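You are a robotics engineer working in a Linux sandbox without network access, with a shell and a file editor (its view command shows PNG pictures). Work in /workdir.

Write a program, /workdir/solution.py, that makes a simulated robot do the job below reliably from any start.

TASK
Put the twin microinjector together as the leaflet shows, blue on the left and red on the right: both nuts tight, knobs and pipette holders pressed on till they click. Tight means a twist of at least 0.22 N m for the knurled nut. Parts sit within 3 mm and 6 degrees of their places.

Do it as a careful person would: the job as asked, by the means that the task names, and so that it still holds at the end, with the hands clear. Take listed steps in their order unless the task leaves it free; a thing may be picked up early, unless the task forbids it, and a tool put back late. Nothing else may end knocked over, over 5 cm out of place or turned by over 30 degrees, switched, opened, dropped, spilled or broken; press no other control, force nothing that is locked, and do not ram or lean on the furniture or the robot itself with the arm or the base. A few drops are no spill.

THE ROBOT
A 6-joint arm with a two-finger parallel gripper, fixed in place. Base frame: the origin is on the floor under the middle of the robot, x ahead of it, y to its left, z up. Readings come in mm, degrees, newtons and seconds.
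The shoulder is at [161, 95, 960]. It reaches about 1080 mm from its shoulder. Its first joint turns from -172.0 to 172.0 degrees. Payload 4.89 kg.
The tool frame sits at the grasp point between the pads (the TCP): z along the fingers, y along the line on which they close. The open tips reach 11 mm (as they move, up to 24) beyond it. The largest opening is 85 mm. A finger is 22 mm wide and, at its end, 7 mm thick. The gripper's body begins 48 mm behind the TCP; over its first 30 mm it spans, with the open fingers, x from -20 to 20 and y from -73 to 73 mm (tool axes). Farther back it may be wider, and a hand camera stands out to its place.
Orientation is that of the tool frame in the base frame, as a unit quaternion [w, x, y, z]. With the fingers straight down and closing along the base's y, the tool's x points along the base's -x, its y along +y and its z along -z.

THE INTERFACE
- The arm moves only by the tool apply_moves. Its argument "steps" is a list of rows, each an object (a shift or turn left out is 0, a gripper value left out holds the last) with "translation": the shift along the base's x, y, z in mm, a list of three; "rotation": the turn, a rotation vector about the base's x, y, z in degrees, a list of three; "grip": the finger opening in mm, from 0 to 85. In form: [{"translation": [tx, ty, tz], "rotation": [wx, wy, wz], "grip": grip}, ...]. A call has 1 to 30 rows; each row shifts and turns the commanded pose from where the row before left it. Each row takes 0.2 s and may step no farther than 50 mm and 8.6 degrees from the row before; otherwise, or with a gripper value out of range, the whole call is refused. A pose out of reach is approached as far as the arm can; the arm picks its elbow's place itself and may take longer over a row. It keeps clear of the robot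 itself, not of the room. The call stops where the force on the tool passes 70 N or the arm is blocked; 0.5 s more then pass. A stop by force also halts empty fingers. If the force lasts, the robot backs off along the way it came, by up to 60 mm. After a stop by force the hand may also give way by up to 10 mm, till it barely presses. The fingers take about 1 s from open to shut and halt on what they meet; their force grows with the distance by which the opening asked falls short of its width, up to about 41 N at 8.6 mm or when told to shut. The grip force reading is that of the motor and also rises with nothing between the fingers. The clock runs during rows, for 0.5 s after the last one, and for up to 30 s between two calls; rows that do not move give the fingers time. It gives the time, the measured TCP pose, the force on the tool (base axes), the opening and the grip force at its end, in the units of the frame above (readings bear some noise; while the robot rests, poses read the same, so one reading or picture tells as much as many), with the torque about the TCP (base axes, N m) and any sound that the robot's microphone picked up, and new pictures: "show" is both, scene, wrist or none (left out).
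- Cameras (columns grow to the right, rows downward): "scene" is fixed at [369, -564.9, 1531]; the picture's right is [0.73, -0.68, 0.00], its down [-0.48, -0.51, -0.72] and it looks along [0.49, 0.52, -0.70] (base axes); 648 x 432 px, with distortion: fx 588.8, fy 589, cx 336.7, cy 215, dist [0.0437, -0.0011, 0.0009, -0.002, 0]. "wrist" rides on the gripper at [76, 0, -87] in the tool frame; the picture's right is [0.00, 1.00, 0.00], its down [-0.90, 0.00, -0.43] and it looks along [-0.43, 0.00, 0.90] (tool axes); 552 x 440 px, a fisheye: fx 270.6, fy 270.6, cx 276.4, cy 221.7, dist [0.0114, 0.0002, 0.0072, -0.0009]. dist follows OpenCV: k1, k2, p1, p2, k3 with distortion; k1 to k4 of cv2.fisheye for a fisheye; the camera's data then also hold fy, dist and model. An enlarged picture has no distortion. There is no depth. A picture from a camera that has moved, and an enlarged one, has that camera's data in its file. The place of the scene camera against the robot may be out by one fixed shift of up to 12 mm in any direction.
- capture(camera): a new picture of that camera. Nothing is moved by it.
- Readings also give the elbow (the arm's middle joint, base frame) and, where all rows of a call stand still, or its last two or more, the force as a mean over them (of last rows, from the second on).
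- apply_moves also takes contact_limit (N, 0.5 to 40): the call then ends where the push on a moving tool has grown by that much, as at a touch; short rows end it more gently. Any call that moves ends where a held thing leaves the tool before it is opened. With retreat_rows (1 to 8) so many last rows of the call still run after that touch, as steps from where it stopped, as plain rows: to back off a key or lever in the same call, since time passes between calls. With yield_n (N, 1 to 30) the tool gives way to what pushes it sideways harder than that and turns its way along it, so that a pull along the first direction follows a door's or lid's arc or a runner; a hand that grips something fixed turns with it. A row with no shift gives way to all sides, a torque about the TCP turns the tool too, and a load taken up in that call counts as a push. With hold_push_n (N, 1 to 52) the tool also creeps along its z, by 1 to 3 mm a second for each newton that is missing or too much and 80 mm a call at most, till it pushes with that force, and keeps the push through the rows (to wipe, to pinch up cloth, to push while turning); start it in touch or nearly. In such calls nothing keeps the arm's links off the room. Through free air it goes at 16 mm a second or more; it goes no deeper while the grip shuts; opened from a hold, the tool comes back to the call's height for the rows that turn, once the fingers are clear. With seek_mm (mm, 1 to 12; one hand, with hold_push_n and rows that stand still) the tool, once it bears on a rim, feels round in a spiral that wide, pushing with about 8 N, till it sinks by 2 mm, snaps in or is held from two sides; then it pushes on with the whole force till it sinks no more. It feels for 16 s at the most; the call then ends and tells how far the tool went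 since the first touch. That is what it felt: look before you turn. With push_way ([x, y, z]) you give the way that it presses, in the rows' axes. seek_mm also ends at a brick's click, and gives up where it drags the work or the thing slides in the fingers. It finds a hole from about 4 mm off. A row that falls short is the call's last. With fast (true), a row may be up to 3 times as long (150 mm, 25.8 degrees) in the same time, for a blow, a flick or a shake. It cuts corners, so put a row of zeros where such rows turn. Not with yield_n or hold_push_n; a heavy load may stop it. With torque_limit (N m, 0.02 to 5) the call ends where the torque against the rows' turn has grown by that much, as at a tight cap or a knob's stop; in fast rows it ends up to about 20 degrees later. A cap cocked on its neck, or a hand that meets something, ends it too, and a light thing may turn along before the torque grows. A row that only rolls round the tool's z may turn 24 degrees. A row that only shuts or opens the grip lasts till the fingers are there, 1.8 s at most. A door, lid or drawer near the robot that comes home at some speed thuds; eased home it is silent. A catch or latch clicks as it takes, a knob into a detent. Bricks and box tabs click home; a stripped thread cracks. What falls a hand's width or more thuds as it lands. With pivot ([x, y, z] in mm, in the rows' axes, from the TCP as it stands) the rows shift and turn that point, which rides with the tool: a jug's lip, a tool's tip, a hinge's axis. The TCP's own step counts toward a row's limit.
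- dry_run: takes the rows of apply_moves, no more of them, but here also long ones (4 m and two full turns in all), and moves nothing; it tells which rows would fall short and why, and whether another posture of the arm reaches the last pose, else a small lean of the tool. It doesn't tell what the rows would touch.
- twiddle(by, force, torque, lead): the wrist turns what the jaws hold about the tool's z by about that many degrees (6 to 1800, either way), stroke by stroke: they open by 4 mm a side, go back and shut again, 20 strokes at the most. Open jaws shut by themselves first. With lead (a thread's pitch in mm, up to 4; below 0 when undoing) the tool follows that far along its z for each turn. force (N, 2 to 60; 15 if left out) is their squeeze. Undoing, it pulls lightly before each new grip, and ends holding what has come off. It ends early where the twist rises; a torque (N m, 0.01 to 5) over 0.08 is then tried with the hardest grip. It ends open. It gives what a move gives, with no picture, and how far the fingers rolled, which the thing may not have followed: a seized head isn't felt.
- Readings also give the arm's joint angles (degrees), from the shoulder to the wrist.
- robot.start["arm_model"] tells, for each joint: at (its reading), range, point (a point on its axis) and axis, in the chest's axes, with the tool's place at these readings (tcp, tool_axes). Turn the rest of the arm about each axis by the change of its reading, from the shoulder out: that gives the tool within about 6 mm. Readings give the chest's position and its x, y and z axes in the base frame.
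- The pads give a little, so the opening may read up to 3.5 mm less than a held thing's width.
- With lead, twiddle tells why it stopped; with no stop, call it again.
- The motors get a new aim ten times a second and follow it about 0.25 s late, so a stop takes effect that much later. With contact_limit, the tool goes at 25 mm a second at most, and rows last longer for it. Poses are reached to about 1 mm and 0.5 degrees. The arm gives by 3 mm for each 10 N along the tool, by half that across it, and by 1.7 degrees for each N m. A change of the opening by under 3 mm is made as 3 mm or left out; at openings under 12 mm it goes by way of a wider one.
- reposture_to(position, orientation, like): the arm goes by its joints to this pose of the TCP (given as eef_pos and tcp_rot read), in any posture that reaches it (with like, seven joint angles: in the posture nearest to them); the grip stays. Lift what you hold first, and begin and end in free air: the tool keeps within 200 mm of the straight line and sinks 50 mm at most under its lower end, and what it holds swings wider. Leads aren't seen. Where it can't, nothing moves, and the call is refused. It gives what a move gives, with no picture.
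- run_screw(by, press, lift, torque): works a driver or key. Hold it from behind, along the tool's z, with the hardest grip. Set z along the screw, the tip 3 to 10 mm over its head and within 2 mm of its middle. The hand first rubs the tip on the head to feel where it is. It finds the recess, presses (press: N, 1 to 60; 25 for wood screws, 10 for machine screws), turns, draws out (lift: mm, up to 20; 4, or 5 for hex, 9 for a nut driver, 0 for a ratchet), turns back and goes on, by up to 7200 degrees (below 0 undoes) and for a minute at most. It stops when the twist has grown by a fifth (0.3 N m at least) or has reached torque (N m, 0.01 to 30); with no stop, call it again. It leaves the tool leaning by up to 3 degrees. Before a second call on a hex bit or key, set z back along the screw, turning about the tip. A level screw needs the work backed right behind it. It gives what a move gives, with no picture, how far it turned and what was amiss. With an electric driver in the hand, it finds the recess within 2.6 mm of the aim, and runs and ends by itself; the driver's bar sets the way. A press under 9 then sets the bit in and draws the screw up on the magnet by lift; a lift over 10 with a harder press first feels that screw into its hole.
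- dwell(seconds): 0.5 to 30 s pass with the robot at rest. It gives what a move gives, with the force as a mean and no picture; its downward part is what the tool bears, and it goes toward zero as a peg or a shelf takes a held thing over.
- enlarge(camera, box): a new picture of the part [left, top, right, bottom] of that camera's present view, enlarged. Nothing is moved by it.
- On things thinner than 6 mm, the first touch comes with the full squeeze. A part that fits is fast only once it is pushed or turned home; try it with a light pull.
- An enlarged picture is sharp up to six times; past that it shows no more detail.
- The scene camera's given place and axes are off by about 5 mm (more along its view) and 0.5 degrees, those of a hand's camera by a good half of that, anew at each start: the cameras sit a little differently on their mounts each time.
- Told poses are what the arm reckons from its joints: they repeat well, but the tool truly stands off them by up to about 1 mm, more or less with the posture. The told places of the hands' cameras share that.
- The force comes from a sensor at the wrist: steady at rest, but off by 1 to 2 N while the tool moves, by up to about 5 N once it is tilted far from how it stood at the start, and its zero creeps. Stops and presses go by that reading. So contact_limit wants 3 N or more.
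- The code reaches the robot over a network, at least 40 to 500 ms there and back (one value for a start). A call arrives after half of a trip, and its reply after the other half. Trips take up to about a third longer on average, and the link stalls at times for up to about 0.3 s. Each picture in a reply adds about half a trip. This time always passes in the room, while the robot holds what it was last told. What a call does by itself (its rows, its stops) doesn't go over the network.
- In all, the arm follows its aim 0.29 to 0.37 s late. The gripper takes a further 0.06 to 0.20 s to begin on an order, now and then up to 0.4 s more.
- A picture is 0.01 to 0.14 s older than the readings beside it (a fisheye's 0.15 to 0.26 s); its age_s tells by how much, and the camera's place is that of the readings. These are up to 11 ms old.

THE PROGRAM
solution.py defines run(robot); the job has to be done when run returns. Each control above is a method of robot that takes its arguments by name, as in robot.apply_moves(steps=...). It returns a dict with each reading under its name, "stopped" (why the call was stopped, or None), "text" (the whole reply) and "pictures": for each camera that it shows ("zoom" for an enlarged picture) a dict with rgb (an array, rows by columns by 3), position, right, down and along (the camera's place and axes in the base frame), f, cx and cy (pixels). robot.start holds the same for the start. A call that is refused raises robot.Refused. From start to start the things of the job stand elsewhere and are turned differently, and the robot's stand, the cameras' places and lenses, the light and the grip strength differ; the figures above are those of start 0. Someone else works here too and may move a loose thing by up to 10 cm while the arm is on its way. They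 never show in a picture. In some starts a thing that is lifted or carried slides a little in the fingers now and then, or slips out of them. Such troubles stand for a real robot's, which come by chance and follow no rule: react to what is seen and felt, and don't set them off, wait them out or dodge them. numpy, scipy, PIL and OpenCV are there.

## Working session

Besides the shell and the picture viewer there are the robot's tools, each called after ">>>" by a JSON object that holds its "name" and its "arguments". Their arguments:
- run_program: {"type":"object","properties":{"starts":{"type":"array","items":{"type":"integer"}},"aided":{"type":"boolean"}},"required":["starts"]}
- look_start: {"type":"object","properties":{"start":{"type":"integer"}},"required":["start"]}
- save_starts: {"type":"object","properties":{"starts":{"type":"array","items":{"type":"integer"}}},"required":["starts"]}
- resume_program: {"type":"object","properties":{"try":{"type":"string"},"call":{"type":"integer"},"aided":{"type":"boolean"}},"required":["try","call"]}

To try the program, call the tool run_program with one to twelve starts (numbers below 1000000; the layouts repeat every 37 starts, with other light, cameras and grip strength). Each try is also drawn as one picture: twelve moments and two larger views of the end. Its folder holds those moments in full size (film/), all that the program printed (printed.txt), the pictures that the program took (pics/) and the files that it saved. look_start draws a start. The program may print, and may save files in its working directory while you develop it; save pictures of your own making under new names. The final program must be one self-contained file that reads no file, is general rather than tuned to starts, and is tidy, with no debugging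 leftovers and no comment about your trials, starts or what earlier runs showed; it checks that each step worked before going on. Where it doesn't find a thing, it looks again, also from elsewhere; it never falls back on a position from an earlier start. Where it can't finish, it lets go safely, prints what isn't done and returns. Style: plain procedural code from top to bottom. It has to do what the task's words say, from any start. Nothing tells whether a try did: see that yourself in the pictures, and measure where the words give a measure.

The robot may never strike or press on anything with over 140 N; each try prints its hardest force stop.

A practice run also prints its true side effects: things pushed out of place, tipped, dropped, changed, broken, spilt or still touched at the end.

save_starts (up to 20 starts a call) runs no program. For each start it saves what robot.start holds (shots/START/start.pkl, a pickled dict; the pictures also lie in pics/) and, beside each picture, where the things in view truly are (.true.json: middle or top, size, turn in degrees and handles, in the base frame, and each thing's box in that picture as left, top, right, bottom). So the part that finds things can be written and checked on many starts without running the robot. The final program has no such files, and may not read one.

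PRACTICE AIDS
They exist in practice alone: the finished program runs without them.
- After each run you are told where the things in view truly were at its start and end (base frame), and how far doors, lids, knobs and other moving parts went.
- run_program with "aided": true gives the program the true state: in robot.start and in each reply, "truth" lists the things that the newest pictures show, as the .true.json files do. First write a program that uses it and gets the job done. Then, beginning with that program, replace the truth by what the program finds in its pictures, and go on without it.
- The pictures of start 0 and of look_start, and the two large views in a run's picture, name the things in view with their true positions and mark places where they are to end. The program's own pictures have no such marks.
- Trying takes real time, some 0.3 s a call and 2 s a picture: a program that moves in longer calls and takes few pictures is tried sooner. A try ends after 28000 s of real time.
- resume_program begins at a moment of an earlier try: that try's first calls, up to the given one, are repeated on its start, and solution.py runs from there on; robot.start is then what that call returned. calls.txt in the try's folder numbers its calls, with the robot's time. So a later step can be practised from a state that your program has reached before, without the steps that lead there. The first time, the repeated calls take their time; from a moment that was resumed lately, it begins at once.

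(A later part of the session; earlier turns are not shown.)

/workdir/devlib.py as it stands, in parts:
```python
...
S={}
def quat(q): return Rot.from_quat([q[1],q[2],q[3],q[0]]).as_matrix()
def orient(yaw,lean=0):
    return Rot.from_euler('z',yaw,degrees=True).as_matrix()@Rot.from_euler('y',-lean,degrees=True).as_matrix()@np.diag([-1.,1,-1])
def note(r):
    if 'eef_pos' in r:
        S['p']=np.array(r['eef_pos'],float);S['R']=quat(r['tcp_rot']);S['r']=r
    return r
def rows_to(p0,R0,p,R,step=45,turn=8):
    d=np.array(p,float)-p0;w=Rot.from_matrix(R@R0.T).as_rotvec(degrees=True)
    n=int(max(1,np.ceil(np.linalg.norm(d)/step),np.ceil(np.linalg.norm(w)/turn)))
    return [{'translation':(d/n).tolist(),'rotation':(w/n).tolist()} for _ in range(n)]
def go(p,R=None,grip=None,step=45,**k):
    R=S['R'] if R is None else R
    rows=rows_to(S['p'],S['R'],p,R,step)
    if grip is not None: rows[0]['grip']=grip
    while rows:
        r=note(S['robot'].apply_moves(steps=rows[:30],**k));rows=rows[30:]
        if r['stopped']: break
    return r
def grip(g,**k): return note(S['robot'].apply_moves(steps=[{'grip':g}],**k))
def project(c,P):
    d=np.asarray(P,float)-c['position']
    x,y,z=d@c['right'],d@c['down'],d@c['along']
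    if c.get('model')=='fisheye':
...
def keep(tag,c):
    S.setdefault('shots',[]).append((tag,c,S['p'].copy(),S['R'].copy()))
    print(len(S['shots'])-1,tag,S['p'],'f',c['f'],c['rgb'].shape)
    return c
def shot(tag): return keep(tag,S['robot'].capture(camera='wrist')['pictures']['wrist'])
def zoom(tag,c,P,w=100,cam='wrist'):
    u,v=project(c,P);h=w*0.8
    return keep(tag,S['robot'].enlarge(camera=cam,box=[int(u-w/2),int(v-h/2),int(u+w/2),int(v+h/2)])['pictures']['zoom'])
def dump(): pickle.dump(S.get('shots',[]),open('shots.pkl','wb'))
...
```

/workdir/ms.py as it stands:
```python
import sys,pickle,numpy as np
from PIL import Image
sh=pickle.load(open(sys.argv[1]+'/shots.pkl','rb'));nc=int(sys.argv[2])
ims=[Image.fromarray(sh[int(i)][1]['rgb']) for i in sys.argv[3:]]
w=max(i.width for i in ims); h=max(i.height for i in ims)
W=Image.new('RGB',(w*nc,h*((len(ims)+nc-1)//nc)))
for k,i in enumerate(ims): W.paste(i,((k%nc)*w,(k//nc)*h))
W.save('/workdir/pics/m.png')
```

View /workdir/pics/m.png

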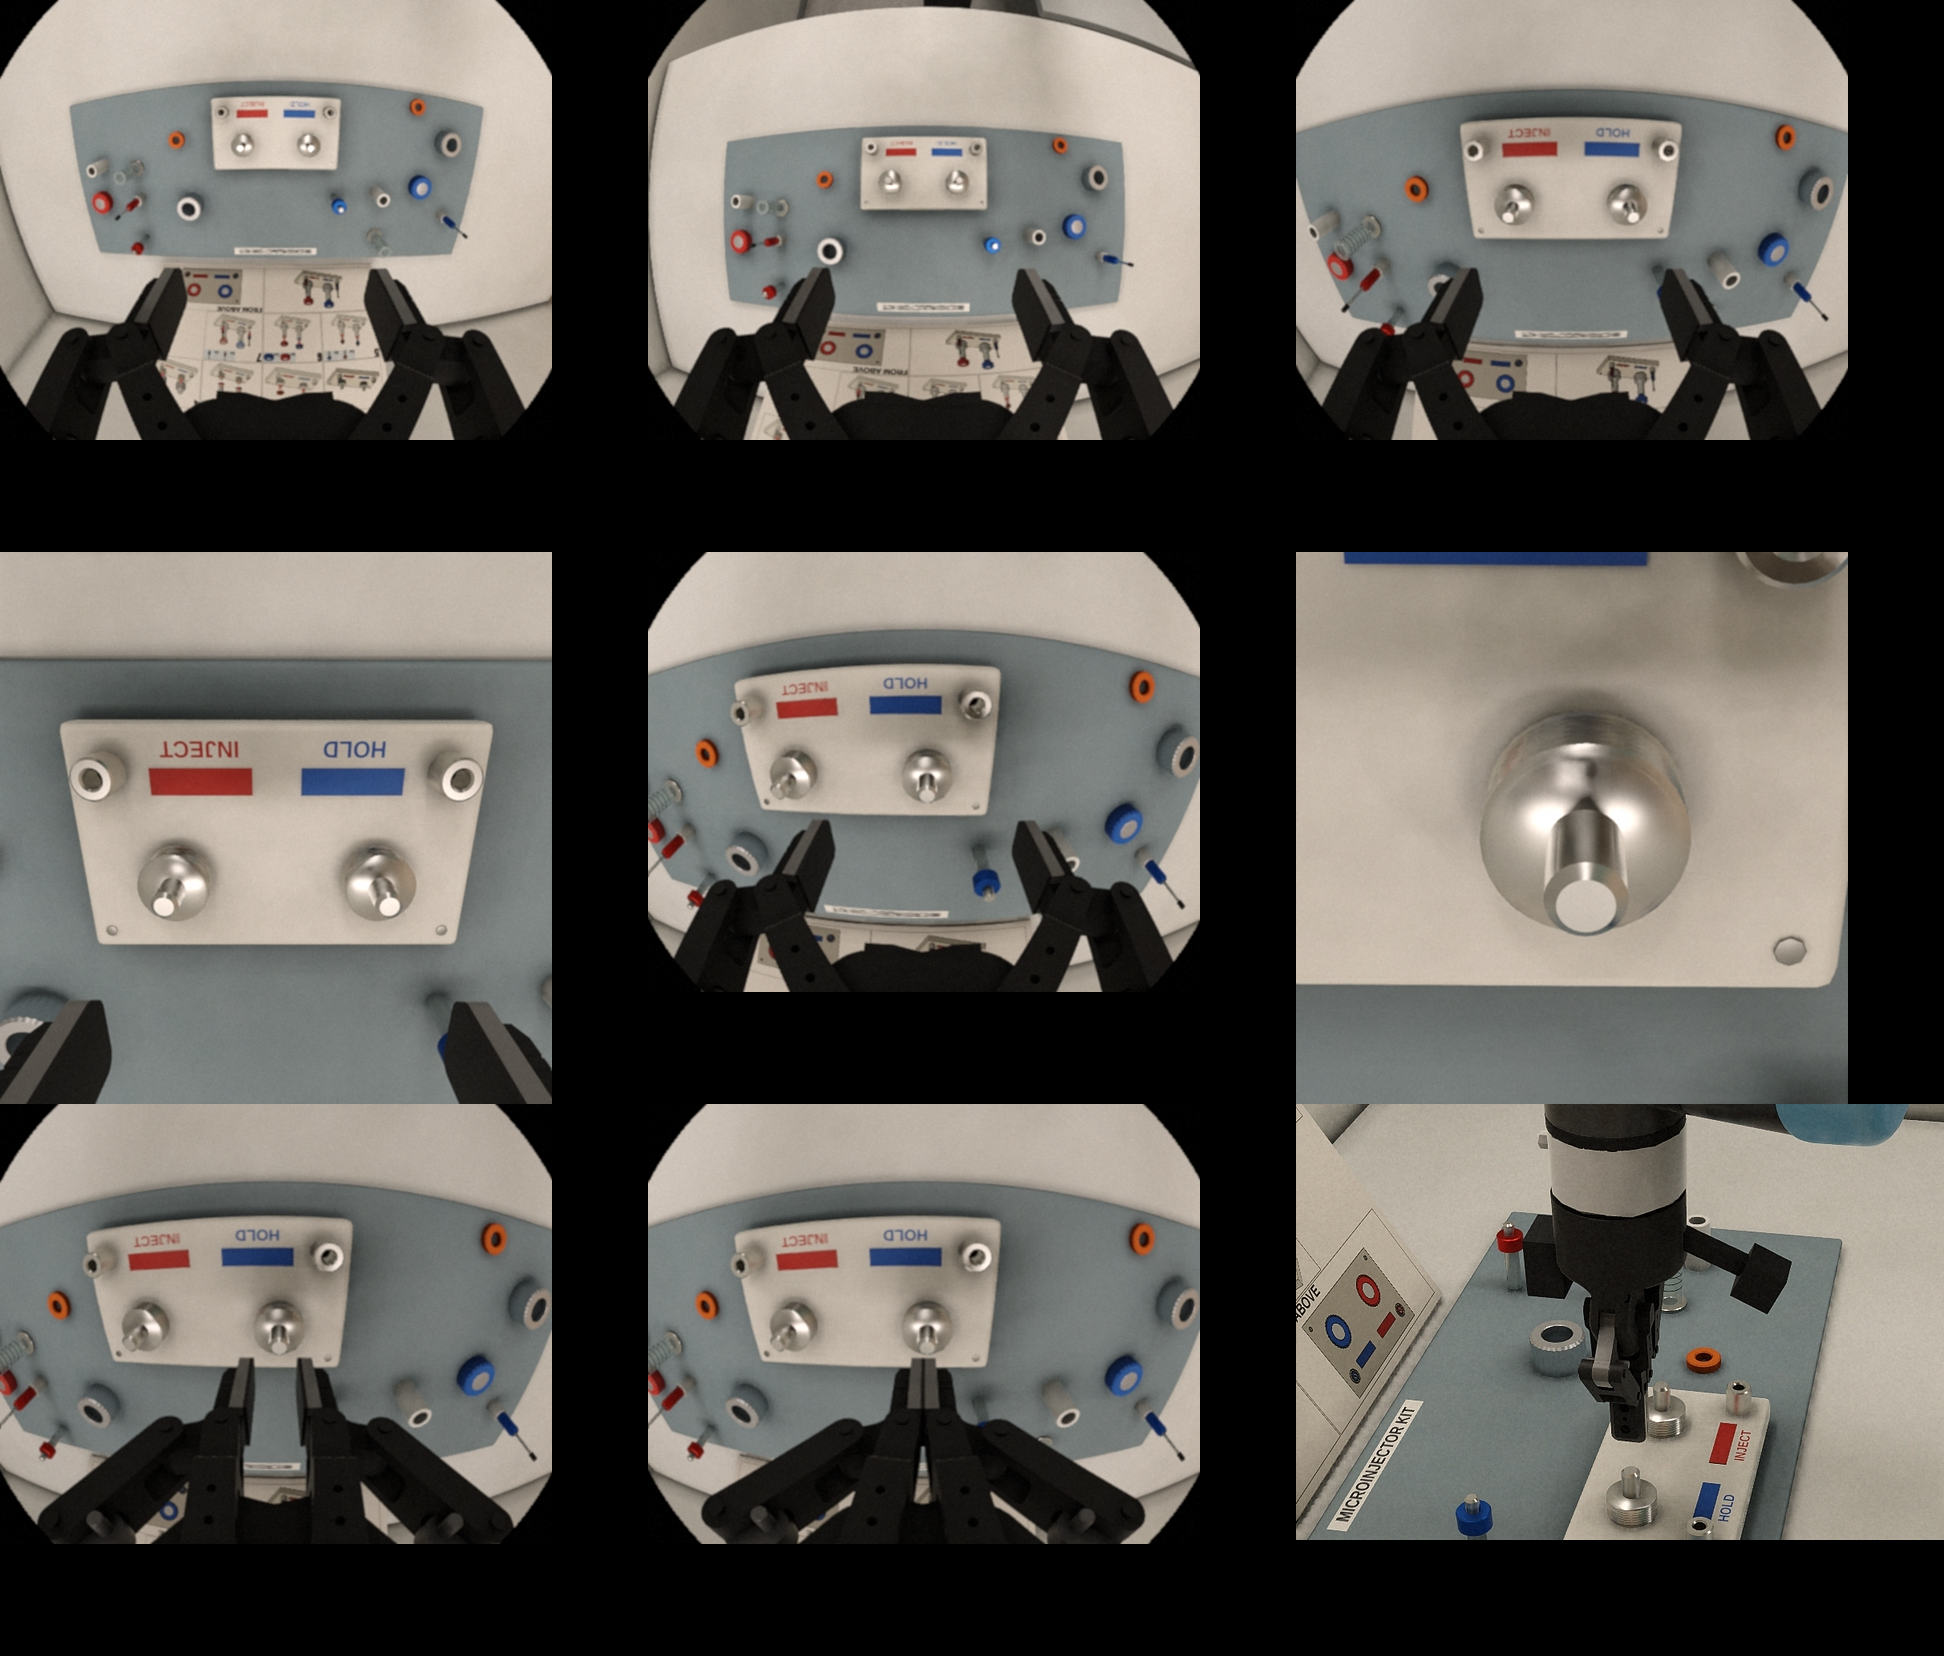

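```bash
cd /workdir; python3 - <<'E'
import pickle,numpy as np
np.set_printoptions(precision=4,suppress=True)
sh=pickle.load(open('runs/005_start12/shots.pkl','rb'))
for tag,c,p,R in sh[:10]:
    print(tag,p,R.T@(c['position']-p),R.T@c['right'],R.T@c['along'],c['f'],c['cx'],c['cy'],c['age_s'],[k for k in c])
E
cat runs/005_start12/calls.txt | cut -c1-200 | head -12; grep -n "^b" runs/005_start12/printed.txt | tail -2
cat > ex2.py <<'E'
def brief(tag,r):
    print(tag,r['time_s'],r['eef_pos'],r['tcp_rot'],r['wrist_force'],r['stopped'])
def run(robot):
    S['robot']=robot;note(robot.start)
    print([k for k in robot.start])
    r=go([700,0,1000],orient(0));brief('a',r);print(list(r))
    for i in range(3): brief('dw',note(robot.dwell(seconds=0.5)))
    r=go([800,-80,900],orient(0,20));brief('b',r)
    r=robot.capture(camera='wrist');print(list(r),r['text'])
    for i in range(3): brief('dw',note(robot.dwell(seconds=0.5)))
    r=go([700,-80,900],orient(0,0));brief('c',r)
    for i in range(3): brief('z',note(robot.apply_moves(steps=[{}])))
    rows=rows_to(S['p'],S['R'],[800,100,950],orient(40,10))+[{},{}]
    brief('d',note(robot.apply_moves(steps=rows)))
    for i in range(2): brief('dw',note(robot.dwell(seconds=0.5)))
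    for i in range(4): brief('small',note(robot.apply_moves(steps=[{'translation':[0.5,0,0]}])))
    for i in range(4): brief('small',note(robot.apply_moves(steps=[{'translation':[0,0.2,0]}])))
    for i in range(4): brief('small',note(robot.apply_moves(steps=[{'translation':[0,0,-2]}])))
    for i in range(2): brief('dw',note(robot.dwell(seconds=0.5)))
    r=go([800,0,950],orient(0));brief('e',r)
    print(robot.dry_run(steps=[{'translation':[150,0,-100]},{'translation':[20,0,0]},{'translation':[10,0,0]},{'translation':[10,0,0]},{'translation':[20,0,0]}]))
    r=robot.apply_moves(steps=[{}],show='wrist');print(list(r),r['text'])
E
cat devlib.py ex2.py > solution.py
```

```text
high [ 730.4  -79.6 1079.9] [ 76.5466   0.2    -86.4945] [0.0005 1.     0.0024] [-0.4317 -0.002   0.9021] 270.6 276.4 221.7 0.179 ['position', 'right', 'down', 'along', 'f', 'cx', 'cy', 'fy', 'dist', 'model', 'age_s', 'rgb']
high-25 [ 796.6  -80.3 1052. ] [ 75.9483   0.0015 -86.1605] [-0.0001  1.     -0.0017] [-0.4266  0.0015  0.9044] 270.6 276.4 221.7 0.163 ['position', 'right', 'down', 'along', 'f', 'cx', 'cy', 'fy', 'dist', 'model', 'age_s', 'rgb']
base0 [708.4 -79.9 900. ] [ 76.0181  -0.1571 -86.2462] [0.0019 1.     0.001 ] [-0.4308 -0.0001  0.9024] 270.6 276.4 221.7 0.163 ['position', 'right', 'down', 'along', 'f', 'cx', 'cy', 'fy', 'dist', 'model', 'age_s', 'rgb']
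basez [708.4 -79.9 900. ] [ 75.9181  -0.1567 -86.2468] [0.002  1.     0.0011] [-0.4304 -0.0001  0.9026] 478.9 279.3 361.5 0.157 ['position', 'right', 'down', 'along', 'f', 'cx', 'cy', 'age_s', 'rgb']
base90 [710.4 -79.9 899.6] [ 76.1555   0.0158 -86.6158] [ 0.0004  1.     -0.0003] [-0.43    0.0004  0.9028] 270.6 276.4 221.7 0.174 ['position', 'right', 'down', 'along', 'f', 'cx', 'cy', 'fy', 'dist', 'model', 'age_s', 'rgb']
basez [710.4 -79.9 899.6] [ 76.1555   0.0158 -86.6158] [-0.      1.     -0.0004] [-0.43    0.0004  0.9028] 483.4 246.7 344.9 0.167 ['position', 'right', 'down', 'along', 'f', 'cx', 'cy', 'age_s', 'rgb']
base-90 [711.2 -78.6 899.5] [ 76.0817   0.3533 -86.4895] [-0.0017  1.     -0.0003] [-0.4311 -0.0004  0.9023] 270.6 276.4 221.7 0.177 ['position', 'right', 'down', 'along', 'f', 'cx', 'cy', 'fy', 'dist', 'model', 'age_s', 'rgb']
basez [711.2 -78.6 899.5] [ 76.0817   0.3533 -86.4895] [-0.002   1.     -0.0003] [-0.4311 -0.0006  0.9023] 492.6 261.8 317.1 0.18 ['position', 'right', 'down', 'along', 'f', 'cx', 'cy', 'age_s', 'rgb']
near [714.5 -34.3 849.6] [ 76.      -0.3196 -86.5996] [ 0.0018  1.     -0.0009] [-0.429   0.0016  0.9033] 270.6 276.4 221.7 0.18 ['position', 'right', 'down', 'along', 'f', 'cx', 'cy', 'fy', 'dist', 'model', 'age_s', 'rgb']
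spig [714.5 -34.3 849.6] [ 76.      -0.3202 -86.6996] [ 0.002   1.     -0.0009] [-0.4291  0.0016  0.9032] 1112.5 277.6 261.4 0.156 ['position', 'right', 'down', 'along', 'f', 'cx', 'cy', 'age_s', 'rgb']
1 1.9 s apply_moves
2 2.5 s capture
3 4.7 s apply_moves
4 5.2 s capture
5 7.5 s apply_moves
6 8.0 s capture
7 8.6 s enlarge
8 12.4 s apply_moves
9 12.9 s capture
10 13.6 s enlarge
11 16.7 s apply_moves
12 17.2 s capture
12:b | time_s: 16.7; eef_pos: [711.2, -78.6, 899.5]; tcp_rot: [0.002, 0.98, -0.201, 0.001]; wrist_force: [-0.1, 0.3, -0.1]; torque: [-0.02, -0.01, 0.01]; finger_gap: 85.2; grip_force: 0.1; joint angles: [-18.6, 28.2, 0.0, 91.4, 119.7, 90.2, -175.3]; elbow: [252.0, -57.1, 1335.0]; out of reach, approached as far as the arm can: row 9 (row 9: joint 6 at its end (1 is at the shoulder); short by 1.0 mm and 4.0 degrees); joints allow a turn about the tool's z of: [350.0, 0.0]; chest position: [-0.3, -0.1, 959.9]; chest axes: [[1.0, 0.0, 0.0], [0.0, 1.0, 0.0], [0.0, 0.0, 1.0]]
15:b | time_s: 23.2; eef_pos: [714.5, -34.3, 849.6]; tcp_rot: [0.0, 0.0, 1.0, -0.003]; wrist_force: [0.5, -0.5, 0.4]; torque: [0.08, 0.07, 0.0]; finger_gap: 85.2; grip_force: 0.1; joint angles: [-14.7, 31.8, 0.0, 94.1, 125.9, 90.3, -14.6]; elbow: [277.7, -49.9, 1320.9]; joints allow a turn about the tool's z of: [190.0, -160.0]; chest position: [-0.3, -0.1, 959.9]; chest axes: [[1.0, 0.0, 0.0], [0.0, 1.0, 0.0], [0.0, 0.0, 1.0]]
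```

>>> {"name": "run_program", "arguments": {"starts": [12]}}

```text
start 12: the program ran to its end; ended at 48 s after 33 calls; force stops 0; side effects: none; picture: runs/006_start12/film.png
truly, at the start (base frame, mm): seal ring middle [644.0, 150.0, 747.0], turned 18.0 degrees; injector barrel middle [880.0, 102.0, 774.0], turned 44.0 degrees; blue piston middle [805.0, 17.0, 774.0], turned -103.0 degrees; seal ring middle [707.0, -239.0, 747.0], turned 147.0 degrees; injector barrel middle [751.0, -321.0, 774.0], turned 12.0 degrees; red piston middle [886.0, -326.0, 774.0], turned 6.0 degrees; knurled nut middle [698.0, 214.0, 756.0], turned -52.0 degrees; blue knob middle [781.0, 173.0, 752.0], turned -154.0 degrees; blue pipette holder middle [835.0, 235.0, 793.0], turned -90.0 degrees; knurled nut middle [819.0, -223.0, 756.0], turned -161.0 degrees; red knob middle [810.0, -407.0, 752.0], turned 158.0 degrees; red pipette holder middle [805.0, -320.0, 793.0], turned -90.0 degrees; injector base middle [700.0, -80.0, 771.0], turned -90.0 degrees; injector kit board middle [775.0, -80.0, 761.0], turned -90.0 degrees
truly, at the end (base frame, mm): seal ring middle [644.0, 150.0, 747.0], turned 18.0 degrees; injector barrel middle [880.0, 102.0, 774.0], turned 44.0 degrees; blue piston middle [805.0, 17.0, 774.0], turned -103.0 degrees; seal ring middle [707.0, -239.0, 747.0], turned 147.0 degrees; injector barrel middle [751.0, -321.0, 774.0], turned 12.0 degrees; red piston middle [886.0, -326.0, 774.0], turned 6.0 degrees; knurled nut middle [698.0, 214.0, 756.0], turned -52.0 degrees; blue knob middle [781.0, 173.0, 752.0], turned -154.0 degrees; blue pipette holder middle [835.0, 235.0, 793.0], turned -90.0 degrees; knurled nut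 middle [819.0, -223.0, 756.0], turned -161.0 degrees; red knob middle [810.0, -407.0, 752.0], turned 158.0 degrees; red pipette holder middle [805.0, -320.0, 793.0], turned -90.0 degrees; injector kit board middle [775.0, -80.0, 761.0], turned -90.0 degrees; injector base middle [700.0, -80.0, 771.0], turned -90.0 degrees; microinjector leaflet middle [1042.0, -100.0, 868.0], turned -90.0 degrees
7] [0.3, 0.0, -0.4] None
small 26.1 [800.2, 100.5, 950.0] [0.082, -0.341, 0.936, 0.027] [0.2, 0.4, -0.8] None
small 27.4 [801.3, 100.7, 949.9] [0.081, -0.341, 0.936, 0.027] [-0.2, 0.1, -0.8] None
small 28.8 [801.3, 100.7, 950.0] [0.082, -0.341, 0.936, 0.027] [-0.4, 0.4, -0.7] None
small 30.2 [802.5, 99.8, 949.8] [0.081, -0.341, 0.936, 0.028] [-0.1, 0.5, -0.7] None
small 31.5 [802.3, 100.6, 950.0] [0.082, -0.341, 0.936, 0.027] [0.2, 0.3, -0.7] None
small 32.8 [802.4, 100.5, 950.0] [0.082, -0.341, 0.936, 0.027] [0.3, 0.1, -0.9] None
small 34.2 [802.4, 100.5, 950.0] [0.082, -0.341, 0.936, 0.027] [-0.2, 0.2, -0.6] None
small 35.5 [802.4, 100.5, 950.0] [0.082, -0.341, 0.936, 0.027] [0.1, 0.2, -0.8] None
small 36.8 [802.1, 100.5, 947.8] [0.082, -0.341, 0.936, 0.027] [0.5, 0.5, -0.8] None
small 38.0 [802.2, 100.6, 945.7] [0.081, -0.341, 0.936, 0.027] [0.1, 0.7, -0.2] None
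small 39.5 [802.2, 100.5, 944.1] [0.081, -0.341, 0.936, 0.027] [0.5, 0.3, -0.3] None
small 41.0 [802.2, 100.5, 942.1] [0.081, -0.341, 0.936, 0.027] [0.1, 0.3, -0.1] None
dw 42.4 [802.2, 100.5, 942.2] [0.082, -0.341, 0.936, 0.027] [0.2, 0.4, 0.0] None
dw 43.9 [802.2, 100.5, 942.1] [0.082, -0.341, 0.936, 0.027] [0.1, 0.6, -0.1] None
e 46.2 [800.1, 0.2, 949.4] [-0.001, -0.001, 1.0, 0.002] [0.3, 0.2, 0.1] None
{'stopped': None, 'text': 'would fall short: row 4, 5 (row 4: joint 3 at its end (1 is at the shoulder); short by 12.0 mm and 0.0 degrees; no clear posture reaches the last pose from here; it does with the tool turned by [0.0, -30.0, 0.0] degrees about the base axes)', 'would fall short': 'row 4, 5 (row 4: joint 3 at its end (1 is at the shoulder); short by 12.0 mm and 0.0 degrees; no clear posture reaches the last pose from here; it does with the tool turned by [0.0, -30.0, 0.0] degrees about the base axes)', 'pictures': {}}
['stopped', 'text', 'time_s', 'eef_pos', 'tcp_rot', 'wrist_force', 'mean force', 'torque', 'finger_gap', 'grip_force', 'joint angles', 'elbow', "joints allow a turn about the tool's z of", 'chest position', 'chest axes', 'pictures'] time_s: 48.0
eef_pos: [800.1, 0.1, 949.5]
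tcp_rot: [-0.001, -0.001, 1.0, 0.001]
wrist_force: [0.0, 0.6, -0.1]
mean force: [0.3, 0.7, 0.0]
torque: [-0.08, 0.01, 0.01]
finger_gap: 85.2
grip_force: 0.0
joint angles: [-10.4, 36.4, 0.0, 70.0, 106.2, 89.9, -10.6]
elbow: [309.0, -39.0, 1302.2]
joints allow a turn about the tool's z of: [180.0, -160.0]
chest position: [-0.3, -0.1, 959.9]
chest axes: [[1.0, 0.0, 0.0], [0.0, 1.0, 0.0], [0.0, 0.0, 1.0]]
```

```bash
cd /workdir; cat $(ls -d runs/* | tail -1)/printed.txt
```

```text
['stopped', 'text', 'time_s', 'eef_pos', 'tcp_rot', 'wrist_force', 'torque', 'finger_gap', 'grip_force', 'joint angles', 'elbow', 'chest position', 'chest axes', 'pictures', 'arm_model']
a 1.7 [700.1, -0.2, 1000.2] [-0.003, 0.0, 1.0, -0.001] [-0.1, 0.0, -0.2] None
['stopped', 'text', 'time_s', 'eef_pos', 'tcp_rot', 'wrist_force', 'torque', 'finger_gap', 'grip_force', 'joint angles', 'elbow', "joints allow a turn about the tool's z of", 'chest position', 'chest axes', 'pictures']
dw 3.1 [700.2, -0.6, 1000.2] [-0.001, 0.0, 1.0, -0.001] [-0.1, 0.3, -0.3] None
dw 4.6 [700.2, -0.6, 1000.2] [-0.001, 0.0, 1.0, -0.001] [-0.5, 0.5, -0.3] None
dw 6.2 [700.2, -0.6, 1000.2] [-0.001, 0.0, 1.0, -0.001] [-0.2, 0.5, 0.0] None
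b 8.1 [799.7, -80.0, 900.1] [0.173, 0.0, 0.985, 0.002] [-1.0, 0.6, -1.6] None
['stopped', 'text', 'taken', 'pictures'] taken
dw 10.3 [799.6, -80.0, 899.8] [0.174, 0.0, 0.985, 0.001] [-0.7, 0.9, -0.8] None
dw 11.8 [799.6, -80.0, 899.8] [0.174, 0.0, 0.985, 0.001] [-0.9, 1.2, -1.1] None
dw 13.2 [799.6, -79.9, 899.8] [0.175, 0.0, 0.985, 0.001] [-0.8, 1.0, -1.2] None
c 15.0 [700.4, -79.8, 900.6] [0.003, -0.001, 1.0, 0.002] [0.5, -0.2, 0.2] None
z 16.5 [700.0, -79.8, 900.4] [0.001, 0.0, 1.0, 0.002] [0.9, -0.2, 0.3] None
z 17.9 [700.0, -79.8, 900.4] [0.001, 0.0, 1.0, 0.002] [0.9, 0.1, 0.2] None
z 19.1 [700.0, -79.8, 900.4] [0.001, 0.0, 1.0, 0.002] [0.4, 0.0, -0.1] None
d 21.8 [800.2, 100.5, 949.9] [0.081, -0.341, 0.936, 0.027] [-0.1, 0.1, -0.6] None
dw 23.2 [800.2, 100.5, 950.0] [0.082, -0.341, 0.936, 0.027] [0.0, 0.3, -0.5] None
dw 24.8 [800.2, 100.5, 950.0] [0.082, -0.341, 0.936, 0.027] [0.3, 0.0, -0.4] None
small 26.1 [800.2, 100.5, 950.0] [0.082, -0.341, 0.936, 0.027] [0.2, 0.4, -0.8] None
small 27.4 [801.3, 100.7, 949.9] [0.081, -0.341, 0.936, 0.027] [-0.2, 0.1, -0.8] None
small 28.8 [801.3, 100.7, 950.0] [0.082, -0.341, 0.936, 0.027] [-0.4, 0.4, -0.7] None
small 30.2 [802.5, 99.8, 949.8] [0.081, -0.341, 0.936, 0.028] [-0.1, 0.5, -0.7] None
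small 31.5 [802.3, 100.6, 950.0] [0.082, -0.341, 0.936, 0.027] [0.2, 0.3, -0.7] None
small 32.8 [802.4, 100.5, 950.0] [0.082, -0.341, 0.936, 0.027] [0.3, 0.1, -0.9] None
small 34.2 [802.4, 100.5, 950.0] [0.082, -0.341, 0.936, 0.027] [-0.2, 0.2, -0.6] None
small 35.5 [802.4, 100.5, 950.0] [0.082, -0.341, 0.936, 0.027] [0.1, 0.2, -0.8] None
small 36.8 [802.1, 100.5, 947.8] [0.082, -0.341, 0.936, 0.027] [0.5, 0.5, -0.8] None
small 38.0 [802.2, 100.6, 945.7] [0.081, -0.341, 0.936, 0.027] [0.1, 0.7, -0.2] None
small 39.5 [802.2, 100.5, 944.1] [0.081, -0.341, 0.936, 0.027] [0.5, 0.3, -0.3] None
small 41.0 [802.2, 100.5, 942.1] [0.081, -0.341, 0.936, 0.027] [0.1, 0.3, -0.1] None
dw 42.4 [802.2, 100.5, 942.2] [0.082, -0.341, 0.936, 0.027] [0.2, 0.4, 0.0] None
dw 43.9 [802.2, 100.5, 942.1] [0.082, -0.341, 0.936, 0.027] [0.1, 0.6, -0.1] None
e 46.2 [800.1, 0.2, 949.4] [-0.001, -0.001, 1.0, 0.002] [0.3, 0.2, 0.1] None
{'stopped': None, 'text': 'would fall short: row 4, 5 (row 4: joint 3 at its end (1 is at the shoulder); short by 12.0 mm and 0.0 degrees; no clear posture reaches the last pose from here; it does with the tool turned by [0.0, -30.0, 0.0] degrees about the base axes)', 'would fall short': 'row 4, 5 (row 4: joint 3 at its end (1 is at the shoulder); short by 12.0 mm and 0.0 degrees; no clear posture reaches the last pose from here; it does with the tool turned by [0.0, -30.0, 0.0] degrees about the base axes)', 'pictures': {}}
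['stopped', 'text', 'time_s', 'eef_pos', 'tcp_rot', 'wrist_force', 'mean force', 'torque', 'finger_gap', 'grip_force', 'joint angles', 'elbow', "joints allow a turn about the tool's z of", 'chest position', 'chest axes', 'pictures'] time_s: 48.0
eef_pos: [800.1, 0.1, 949.5]
tcp_rot: [-0.001, -0.001, 1.0, 0.001]
wrist_force: [0.0, 0.6, -0.1]
mean force: [0.3, 0.7, 0.0]
torque: [-0.08, 0.01, 0.01]
finger_gap: 85.2
grip_force: 0.0
joint angles: [-10.4, 36.4, 0.0, 70.0, 106.2, 89.9, -10.6]
elbow: [309.0, -39.0, 1302.2]
joints allow a turn about the tool's z of: [180.0, -160.0]
chest position: [-0.3, -0.1, 959.9]
chest axes: [[1.0, 0.0, 0.0], [0.0, 1.0, 0.0], [0.0, 0.0, 1.0]]
```

```bash
cd /workdir; python3 - <<'E'
import pickle,numpy as np
from devlib import quat
np.set_printoptions(precision=4,suppress=True)
for s in range(0,24,3):
    st=pickle.load(open(f'shots/{s}/start.pkl','rb'));c=st['pictures']['wrist'];R=quat(st['tcp_rot']);p=np.array(st['eef_pos'])
    print(s,R.T@(c['position']-p),R.T@c['right'],R.T@c['along'],c['f'],c['cx'],c['cy'],c['dist'],c['rgb'].shape)
E
python3 - <<'E'
s=open('/workdir/devlib.py').read()
s=s.replace("""    rows=rows_to(S['p'],S['R'],p,R,step)
""","""    rows=rows_to(S.get('cp',S['p']),S.get('cR',S['R']),p,R,step)+[{}]*settle
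""").replace("grip=None,step=45,**k","grip=None,step=45,settle=1,**k").replace("R=S['R'] if R is None else R","R=S.get('cR',S['R']) if R is None else R").replace("""        if r['stopped']: break
    return r""","""        if r['stopped']: break
    S['cp'],S['cR']=np.array(p,float),R
    if r['stopped'] or 'short' in r['text'] or 'hold_push_n' in k or 'yield_n' in k:
        S['cp'],S['cR']=S['p'],S['R']
        if 'short' in r['text']: print('SHORT',p,S['p'])
    return r""").replace("    print(len(S['shots'])-1,tag,S['p'],'f',c['f'],c['rgb'].shape)\n","    print('shot',len(S['shots'])-1,tag)\n")
s+='''
def brief(tag,r):
    skip=('joint','elbow','chest','truth')
    print(tag,'|','; '.join(l for l in r['text'].split('\\n') if not l.startswith(skip)))
def wristcam():
    c=dict(S['robot'].start['pictures']['wrist']);st=S['robot'].start
    M=S['R']@quat(st['tcp_rot']).T
    c['position']=S['p']+M@(c['position']-np.array(st['eef_pos']))
    for k in('right','down','along'): c[k]=M@c[k]
    return c
def view(tag,P,yaw,lean,dist,w):
    R=orient(yaw,lean);cam=np.array([76,0,-86.6]);al=np.array([-0.43,0,0.903])
    go(np.array(P)-R@(cam+al*dist),R,settle=2)
    return zoom(tag,wristcam(),P,w)
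'''
open('/workdir/devlib.py','w').write(s)
E
cat > ex3.py <<'E'
def run(robot):
    S['robot']=robot;note(robot.start)
    T={}
    for t in robot.start['truth']: T.setdefault(t['name'],[]).append(np.array(t['centre']))
    B=T['injector base'][0]
    go([700,-80,1000],orient(0))
    for yaw,lean,d in ((0,0,220),(0,-25,220),(0,25,220),(0,-25,350),(70,0,220),(130,-25,220),(130,15,220),(50,-20,220),(-70,0,220),(-130,-25,220),(-130,15,220),(-50,-20,220)):
        view('base',B,yaw,lean,d,55000/d)
    go([700,-80,1000],orient(0))
    for name,k in (('seal ring',0),('knurled nut',0),('blue knob',0),('blue pipette holder',0),('injector barrel',0),('blue piston',0)):
        P=T[name][k]
        for yaw,lean,d in ((0,-20,230),(0,25,240),(-70,20,240)):
            view(name,P,yaw,lean,d,130 if 'pip' in name else 95)
    go([700,-80,1000],orient(0))
    for P in (B+[15,45,10],B+[-30,78,5]):
        for yaw,lean,d in ((0,-20,180),(0,30,200),(-70,30,200)):
            view('spig',P,yaw,lean,d,95)
    dump()
E
cat devlib.py ex3.py > solution.py
```

```text
0 [ 76.0725  -0.3248 -86.3477] [0.0007 1.     0.0002] [-0.4301  0.0001  0.9027] 270.6 276.4 221.7 [ 0.0114  0.0002  0.0072 -0.0009] (440, 552, 3)
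3 [ 76.4  -0.2 -86.6] [-0.0004  1.      0.001 ] [-0.4297 -0.001   0.903 ] 270.6 276.4 221.7 [ 0.0114  0.0002  0.0072 -0.0009] (440, 552, 3)
6 [ 76.4272   0.2    -86.453 ] [ 0.0002  1.     -0.0006] [-0.4316  0.0006  0.9021] 270.6 276.4 221.7 [ 0.0114  0.0002  0.0072 -0.0009] (440, 552, 3)
9 [ 76.1  -0.1 -86.7] [ 0.0009  1.     -0.0002] [-0.4319  0.0006  0.902 ] 270.6 276.4 221.7 [ 0.0114  0.0002  0.0072 -0.0009] (440, 552, 3)
12 [ 76.1732   0.1268 -86.5483] [0.0008 1.     0.0001] [-0.4302  0.0002  0.9026] 270.6 276.4 221.7 [ 0.0114  0.0002  0.0072 -0.0009] (440, 552, 3)
15 [ 76.2006   0.2476 -86.5   ] [-0.0006  1.      0.0005] [-0.4302 -0.0006  0.9027] 270.6 276.4 221.7 [ 0.0114  0.0002  0.0072 -0.0009] (440, 552, 3)
18 [ 76.3004  -0.2204 -86.4996] [ 0.0007  1.     -0.0009] [-0.4297  0.001   0.9029] 270.6 276.4 221.7 [ 0.0114  0.0002  0.0072 -0.0009] (440, 552, 3)
21 [ 76.   -0.1 -86.5] [-0.0001  1.      0.0004] [-0.4308 -0.0003  0.9024] 270.6 276.4 221.7 [ 0.0114  0.0002  0.0072 -0.0009] (440, 552, 3)
```

>>> {"name": "run_program", "arguments": {"starts": [12], "aided": true}}

```text
start 12: the program ran to its end; ended at 147 s after 75 calls; force stops 0; side effects: none; picture: runs/007_start12/film.png
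truly, at the start (base frame, mm): seal ring middle [644.0, 150.0, 747.0], turned 18.0 degrees; injector barrel middle [880.0, 102.0, 774.0], turned 44.0 degrees; blue piston middle [805.0, 17.0, 774.0], turned -103.0 degrees; seal ring middle [707.0, -239.0, 747.0], turned 147.0 degrees; injector barrel middle [751.0, -321.0, 774.0], turned 12.0 degrees; red piston middle [886.0, -326.0, 774.0], turned 6.0 degrees; knurled nut middle [698.0, 214.0, 756.0], turned -52.0 degrees; blue knob middle [781.0, 173.0, 752.0], turned -154.0 degrees; blue pipette holder middle [835.0, 235.0, 793.0], turned -90.0 degrees; knurled nut middle [819.0, -223.0, 756.0], turned -161.0 degrees; red knob middle [810.0, -407.0, 752.0], turned 158.0 degrees; red pipette holder middle [805.0, -320.0, 793.0], turned -90.0 degrees; injector base middle [700.0, -80.0, 771.0], turned -90.0 degrees; injector kit board middle [775.0, -80.0, 761.0], turned -90.0 degrees
truly, at the end (base frame, mm): seal ring middle [644.0, 150.0, 747.0], turned 18.0 degrees; injector barrel middle [880.0, 102.0, 774.0], turned 44.0 degrees; blue piston middle [805.0, 17.0, 774.0], turned -103.0 degrees; seal ring middle [707.0, -239.0, 747.0], turned 147.0 degrees; injector barrel middle [751.0, -321.0, 774.0], turned 12.0 degrees; red piston middle [886.0, -326.0, 774.0], turned 6.0 degrees; knurled nut middle [698.0, 214.0, 756.0], turned -52.0 degrees; blue knob middle [781.0, 173.0, 752.0], turned -154.0 degrees; blue pipette holder middle [835.0, 235.0, 793.0], turned -90.0 degrees; knurled nut middle [819.0, -223.0, 756.0], turned -161.0 degrees; red knob middle [810.0, -407.0, 752.0], turned 158.0 degrees; red pipette holder middle [805.0, -320.0, 793.0], turned -90.0 degrees; injector base middle [700.0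, -80.0, 771.0], turned -90.0 degrees; injector kit board middle [775.0, -80.0, 761.0], turned -90.0 degrees; microinjector leaflet middle [1042.0, -100.0, 868.0], turned -90.0 degrees
shot 0 base
shot 1 base
shot 2 base
shot 3 base
shot 4 base
shot 5 base
shot 6 base
shot 7 base
shot 8 base
shot 9 base
shot 10 base
shot 11 base
shot 12 seal ring
shot 13 seal ring
shot 14 seal ring
shot 15 knurled nut
shot 16 knurled nut
shot 17 knurled nut
shot 18 blue knob
shot 19 blue knob
shot 20 blue knob
SHORT [854.89625814 235.         914.61964073] [850.1 234.3 911.7]
shot 21 blue pipette holder
shot 22 blue pipette holder
shot 23 blue pipette holder
SHORT [899.89625814 102.         895.61964073] [886.  129.6 897.4]
shot 24 injector barrel
shot 25 injector barrel
shot 26 injector barrel
shot 27 blue piston
shot 28 blue piston
shot 29 blue piston
shot 30 spig
shot 31 spig
shot 32 spig
shot 33 spig
shot 34 spig
shot 35 spig
```

```bash
cd /workdir; python3 ms.py runs/007_start12 3 13 16 19 22 25 28 31 34 6
```

```text
(no output)
```

View /workdir/pics/m.png

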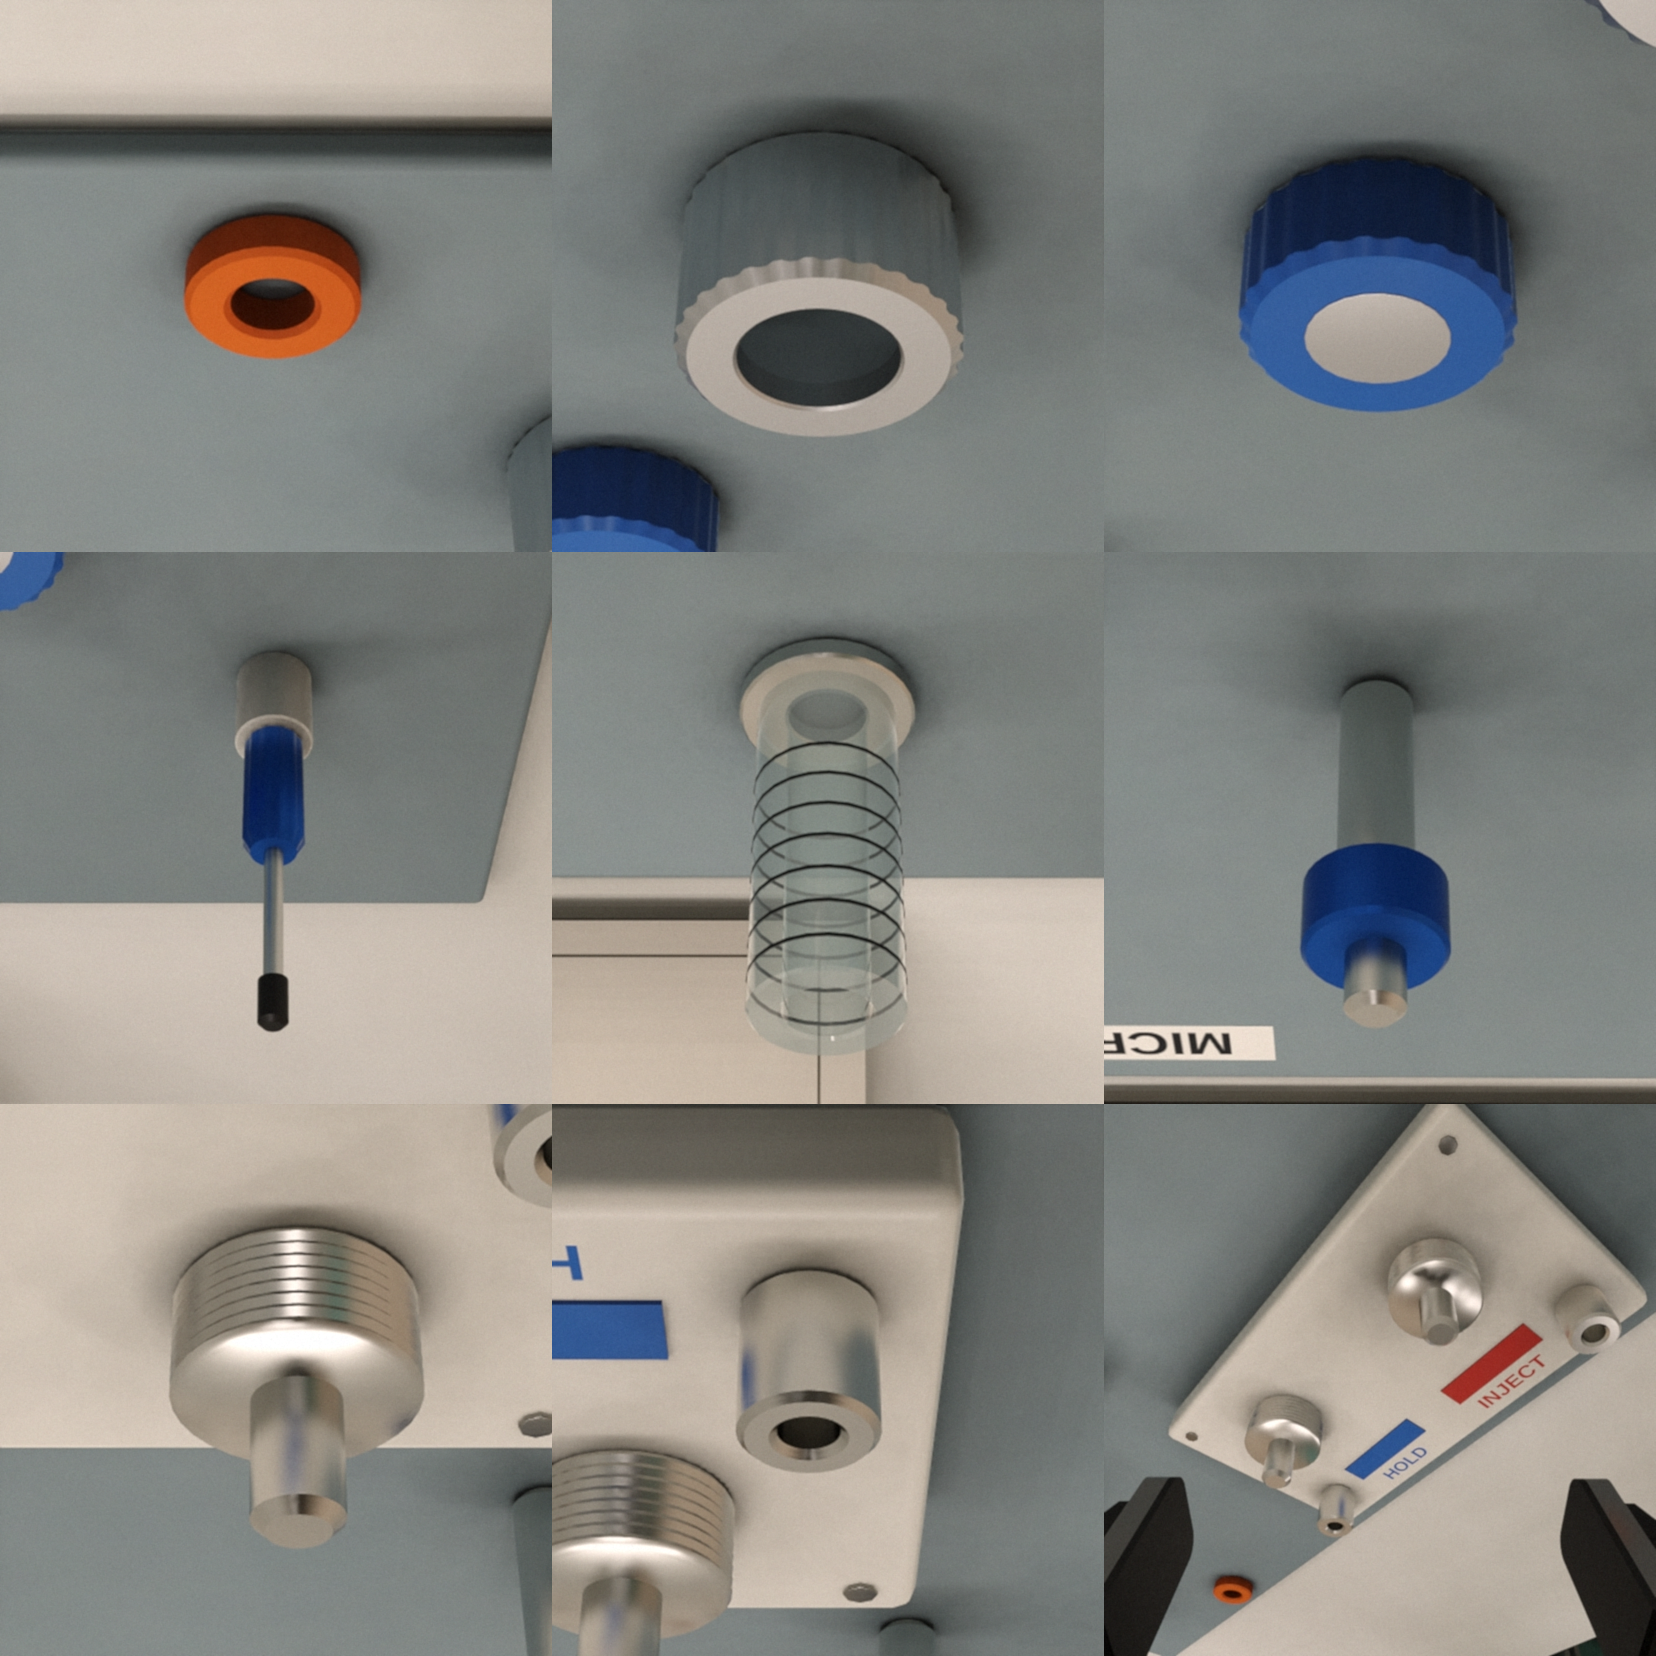

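```bash
cd /workdir; cat > cal0.py <<'E'
import pickle,numpy as np,cv2
from devlib import *
from scipy.optimize import least_squares
np.set_printoptions(precision=3,suppress=True,linewidth=150)
sh=pickle.load(open('runs/007_start12/shots.pkl','rb'))
def corners(c,col,guess):
    im=c['rgb'].astype(float);r,g,b=im[...,0],im[...,1],im[...,2]
    s=(b-r)/(b+r+10) if col=='b' else (r-g)/(r+g+10)
    m=(s>0.25).astype(np.uint8)
    n,lab,st,ce=cv2.connectedComponentsWithStats(m)
    k=min([i for i in range(1,n) if st[i,4]>300],key=lambda i:np.linalg.norm(ce[i]-guess.mean(0)))
    ct=max(cv2.findContours((lab==k).astype(np.uint8),0,1)[0],key=len)
    for e in np.arange(1,10,.5):
        q=cv2.approxPolyDP(cv2.convexHull(ct),e,True)[:,0].astype(float)
        if len(q)==4:break
    if len(q)!=4: return None
    q=np.array([q[np.argmin(np.linalg.norm(q-q.mean(0)-(p-guess.mean(0)),axis=1))] for p in guess])
    from scipy.ndimage import map_coordinates,gaussian_filter
    G=gaussian_filter(g if col=='r' else r,0.7);L=[]
    for i in range(4):
        a,b_=q[i],q[(i+1)%4];t=(b_-a)/np.linalg.norm(b_-a);nn=np.array([-t[1],t[0]])
        P=a+np.linspace(.15,.85,20)[:,None]*(b_-a);o=np.arange(-4,4.01,.25)
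        X=P[:,None]+o[None,:,None]*nn
        v=np.abs(np.gradient(map_coordinates(G,[X[...,1],X[...,0]],order=3),axis=1));w=np.clip(v-0.5*v.max(1,keepdims=True),0,None)
        E=P+((w*o).sum(1)/w.sum(1))[:,None]*nn
        vx,vy,x0,y0=cv2.fitLine(E.astype(np.float32),cv2.DIST_HUBER,0,.01,.01).ravel()
        L.append(np.cross([x0,y0,1],[x0+vx*50,y0+vy*50,1]))
    return np.array([(lambda h:h[:2]/h[2])(np.cross(L[i-1],L[i])) for i in range(4)])
def fix(c,x):
    A=np.stack([c['right'],c['down'],c['along']],1);d=dict(c)
    d['position']=c['position']+A@x[:3];A=A@Rot.from_rotvec(x[3:6],degrees=True).as_matrix()
    d['right'],d['down'],d['along']=A.T
    return d
B=np.array([700,-80,0.])
def model(g):
    x0,x1,y0,y1,z,cy=g
    return {'b':B+np.array([[x0,cy+y0,z],[x1,cy+y0,z],[x1,cy+y1,z],[x0,cy+y1,z]]),'r':B+np.array([[x0,cy-y0,z],[x1,cy-y0,z],[x1,cy-y1,z],[x0,cy-y1,z]])}
g0=np.array([-34,-22,10,56,762,0.])
obs=[]
for i in range(12):
    c=sh[i][1]
    for col in 'br':
        q=corners(c,col,project(c,model(g0)[col]))
        if q is not None: obs.append((i,col,q))
def res(x): return np.concatenate([(project(fix(sh[i][1],x[:6]),model(x[6:])[col])-q).ravel() for i,col,q in obs])
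if __name__=='__main__':
    s=least_squares(res,np.r_[np.zeros(6),g0],loss='soft_l1',f_scale=0.5)
    print(s.x,np.std(s.fun))
    for (i,col,q),e in zip(obs,s.fun.reshape(-1,4,2)): print(i,col,e.mean(0),e.std(0),sh[i][1]['f'])
    np.save('cal12.npy',s.x)
E
python3 cal0.py
```

```text
[ -0.705  -1.698  -0.772   0.188   0.251  -0.199 -37.272 -25.24   11.102  57.367 765.093  -0.814] 0.4521579853370049
0 b [0.041 0.107] [0.054 0.187] 528.7
0 r [0.043 0.042] [0.118 0.186] 528.7
1 b [ 0.231 -0.319] [0.092 0.041] 528.2
1 r [ 0.425 -0.507] [0.066 0.051] 528.2
2 b [-0.342  0.784] [0.092 0.518] 528.7
2 r [-0.237  0.732] [0.134 0.565] 528.7
3 b [0.265 0.167] [0.338 0.132] 902.2
3 r [0.037 0.051] [0.187 0.109] 902.2
4 b [-0.016 -0.553] [0.259 0.327] 528.2
4 r [ 0.196 -0.694] [0.144 0.079] 528.2
5 b [0.431 0.268] [0.07  0.161] 528.5
5 r [0.029 0.293] [0.117 0.042] 528.5
6 b [-0.57   0.168] [0.333 0.182] 528.7
6 r [-0.452 -0.128] [0.404 0.283] 528.7
7 b [-0.345 -0.238] [0.093 0.109] 528.7
7 r [-0.049  0.019] [0.077 0.056] 528.7
8 b [ 0.305 -0.342] [0.123 0.059] 528.0
8 r [ 0.141 -0.16 ] [0.182 0.263] 528.0
9 b [0.404 0.22 ] [0.222 0.21 ] 528.5
9 r [0.729 0.203] [0.15  0.059] 528.5
10 b [-0.927 -0.173] [0.373 0.364] 528.9
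10 r [-1.067 -0.483] [0.461 0.371] 528.9
11 b [-0.07   0.217] [0.147 0.078] 528.7
11 r [-0.155  0.165] [0.135 0.095] 528.7
```

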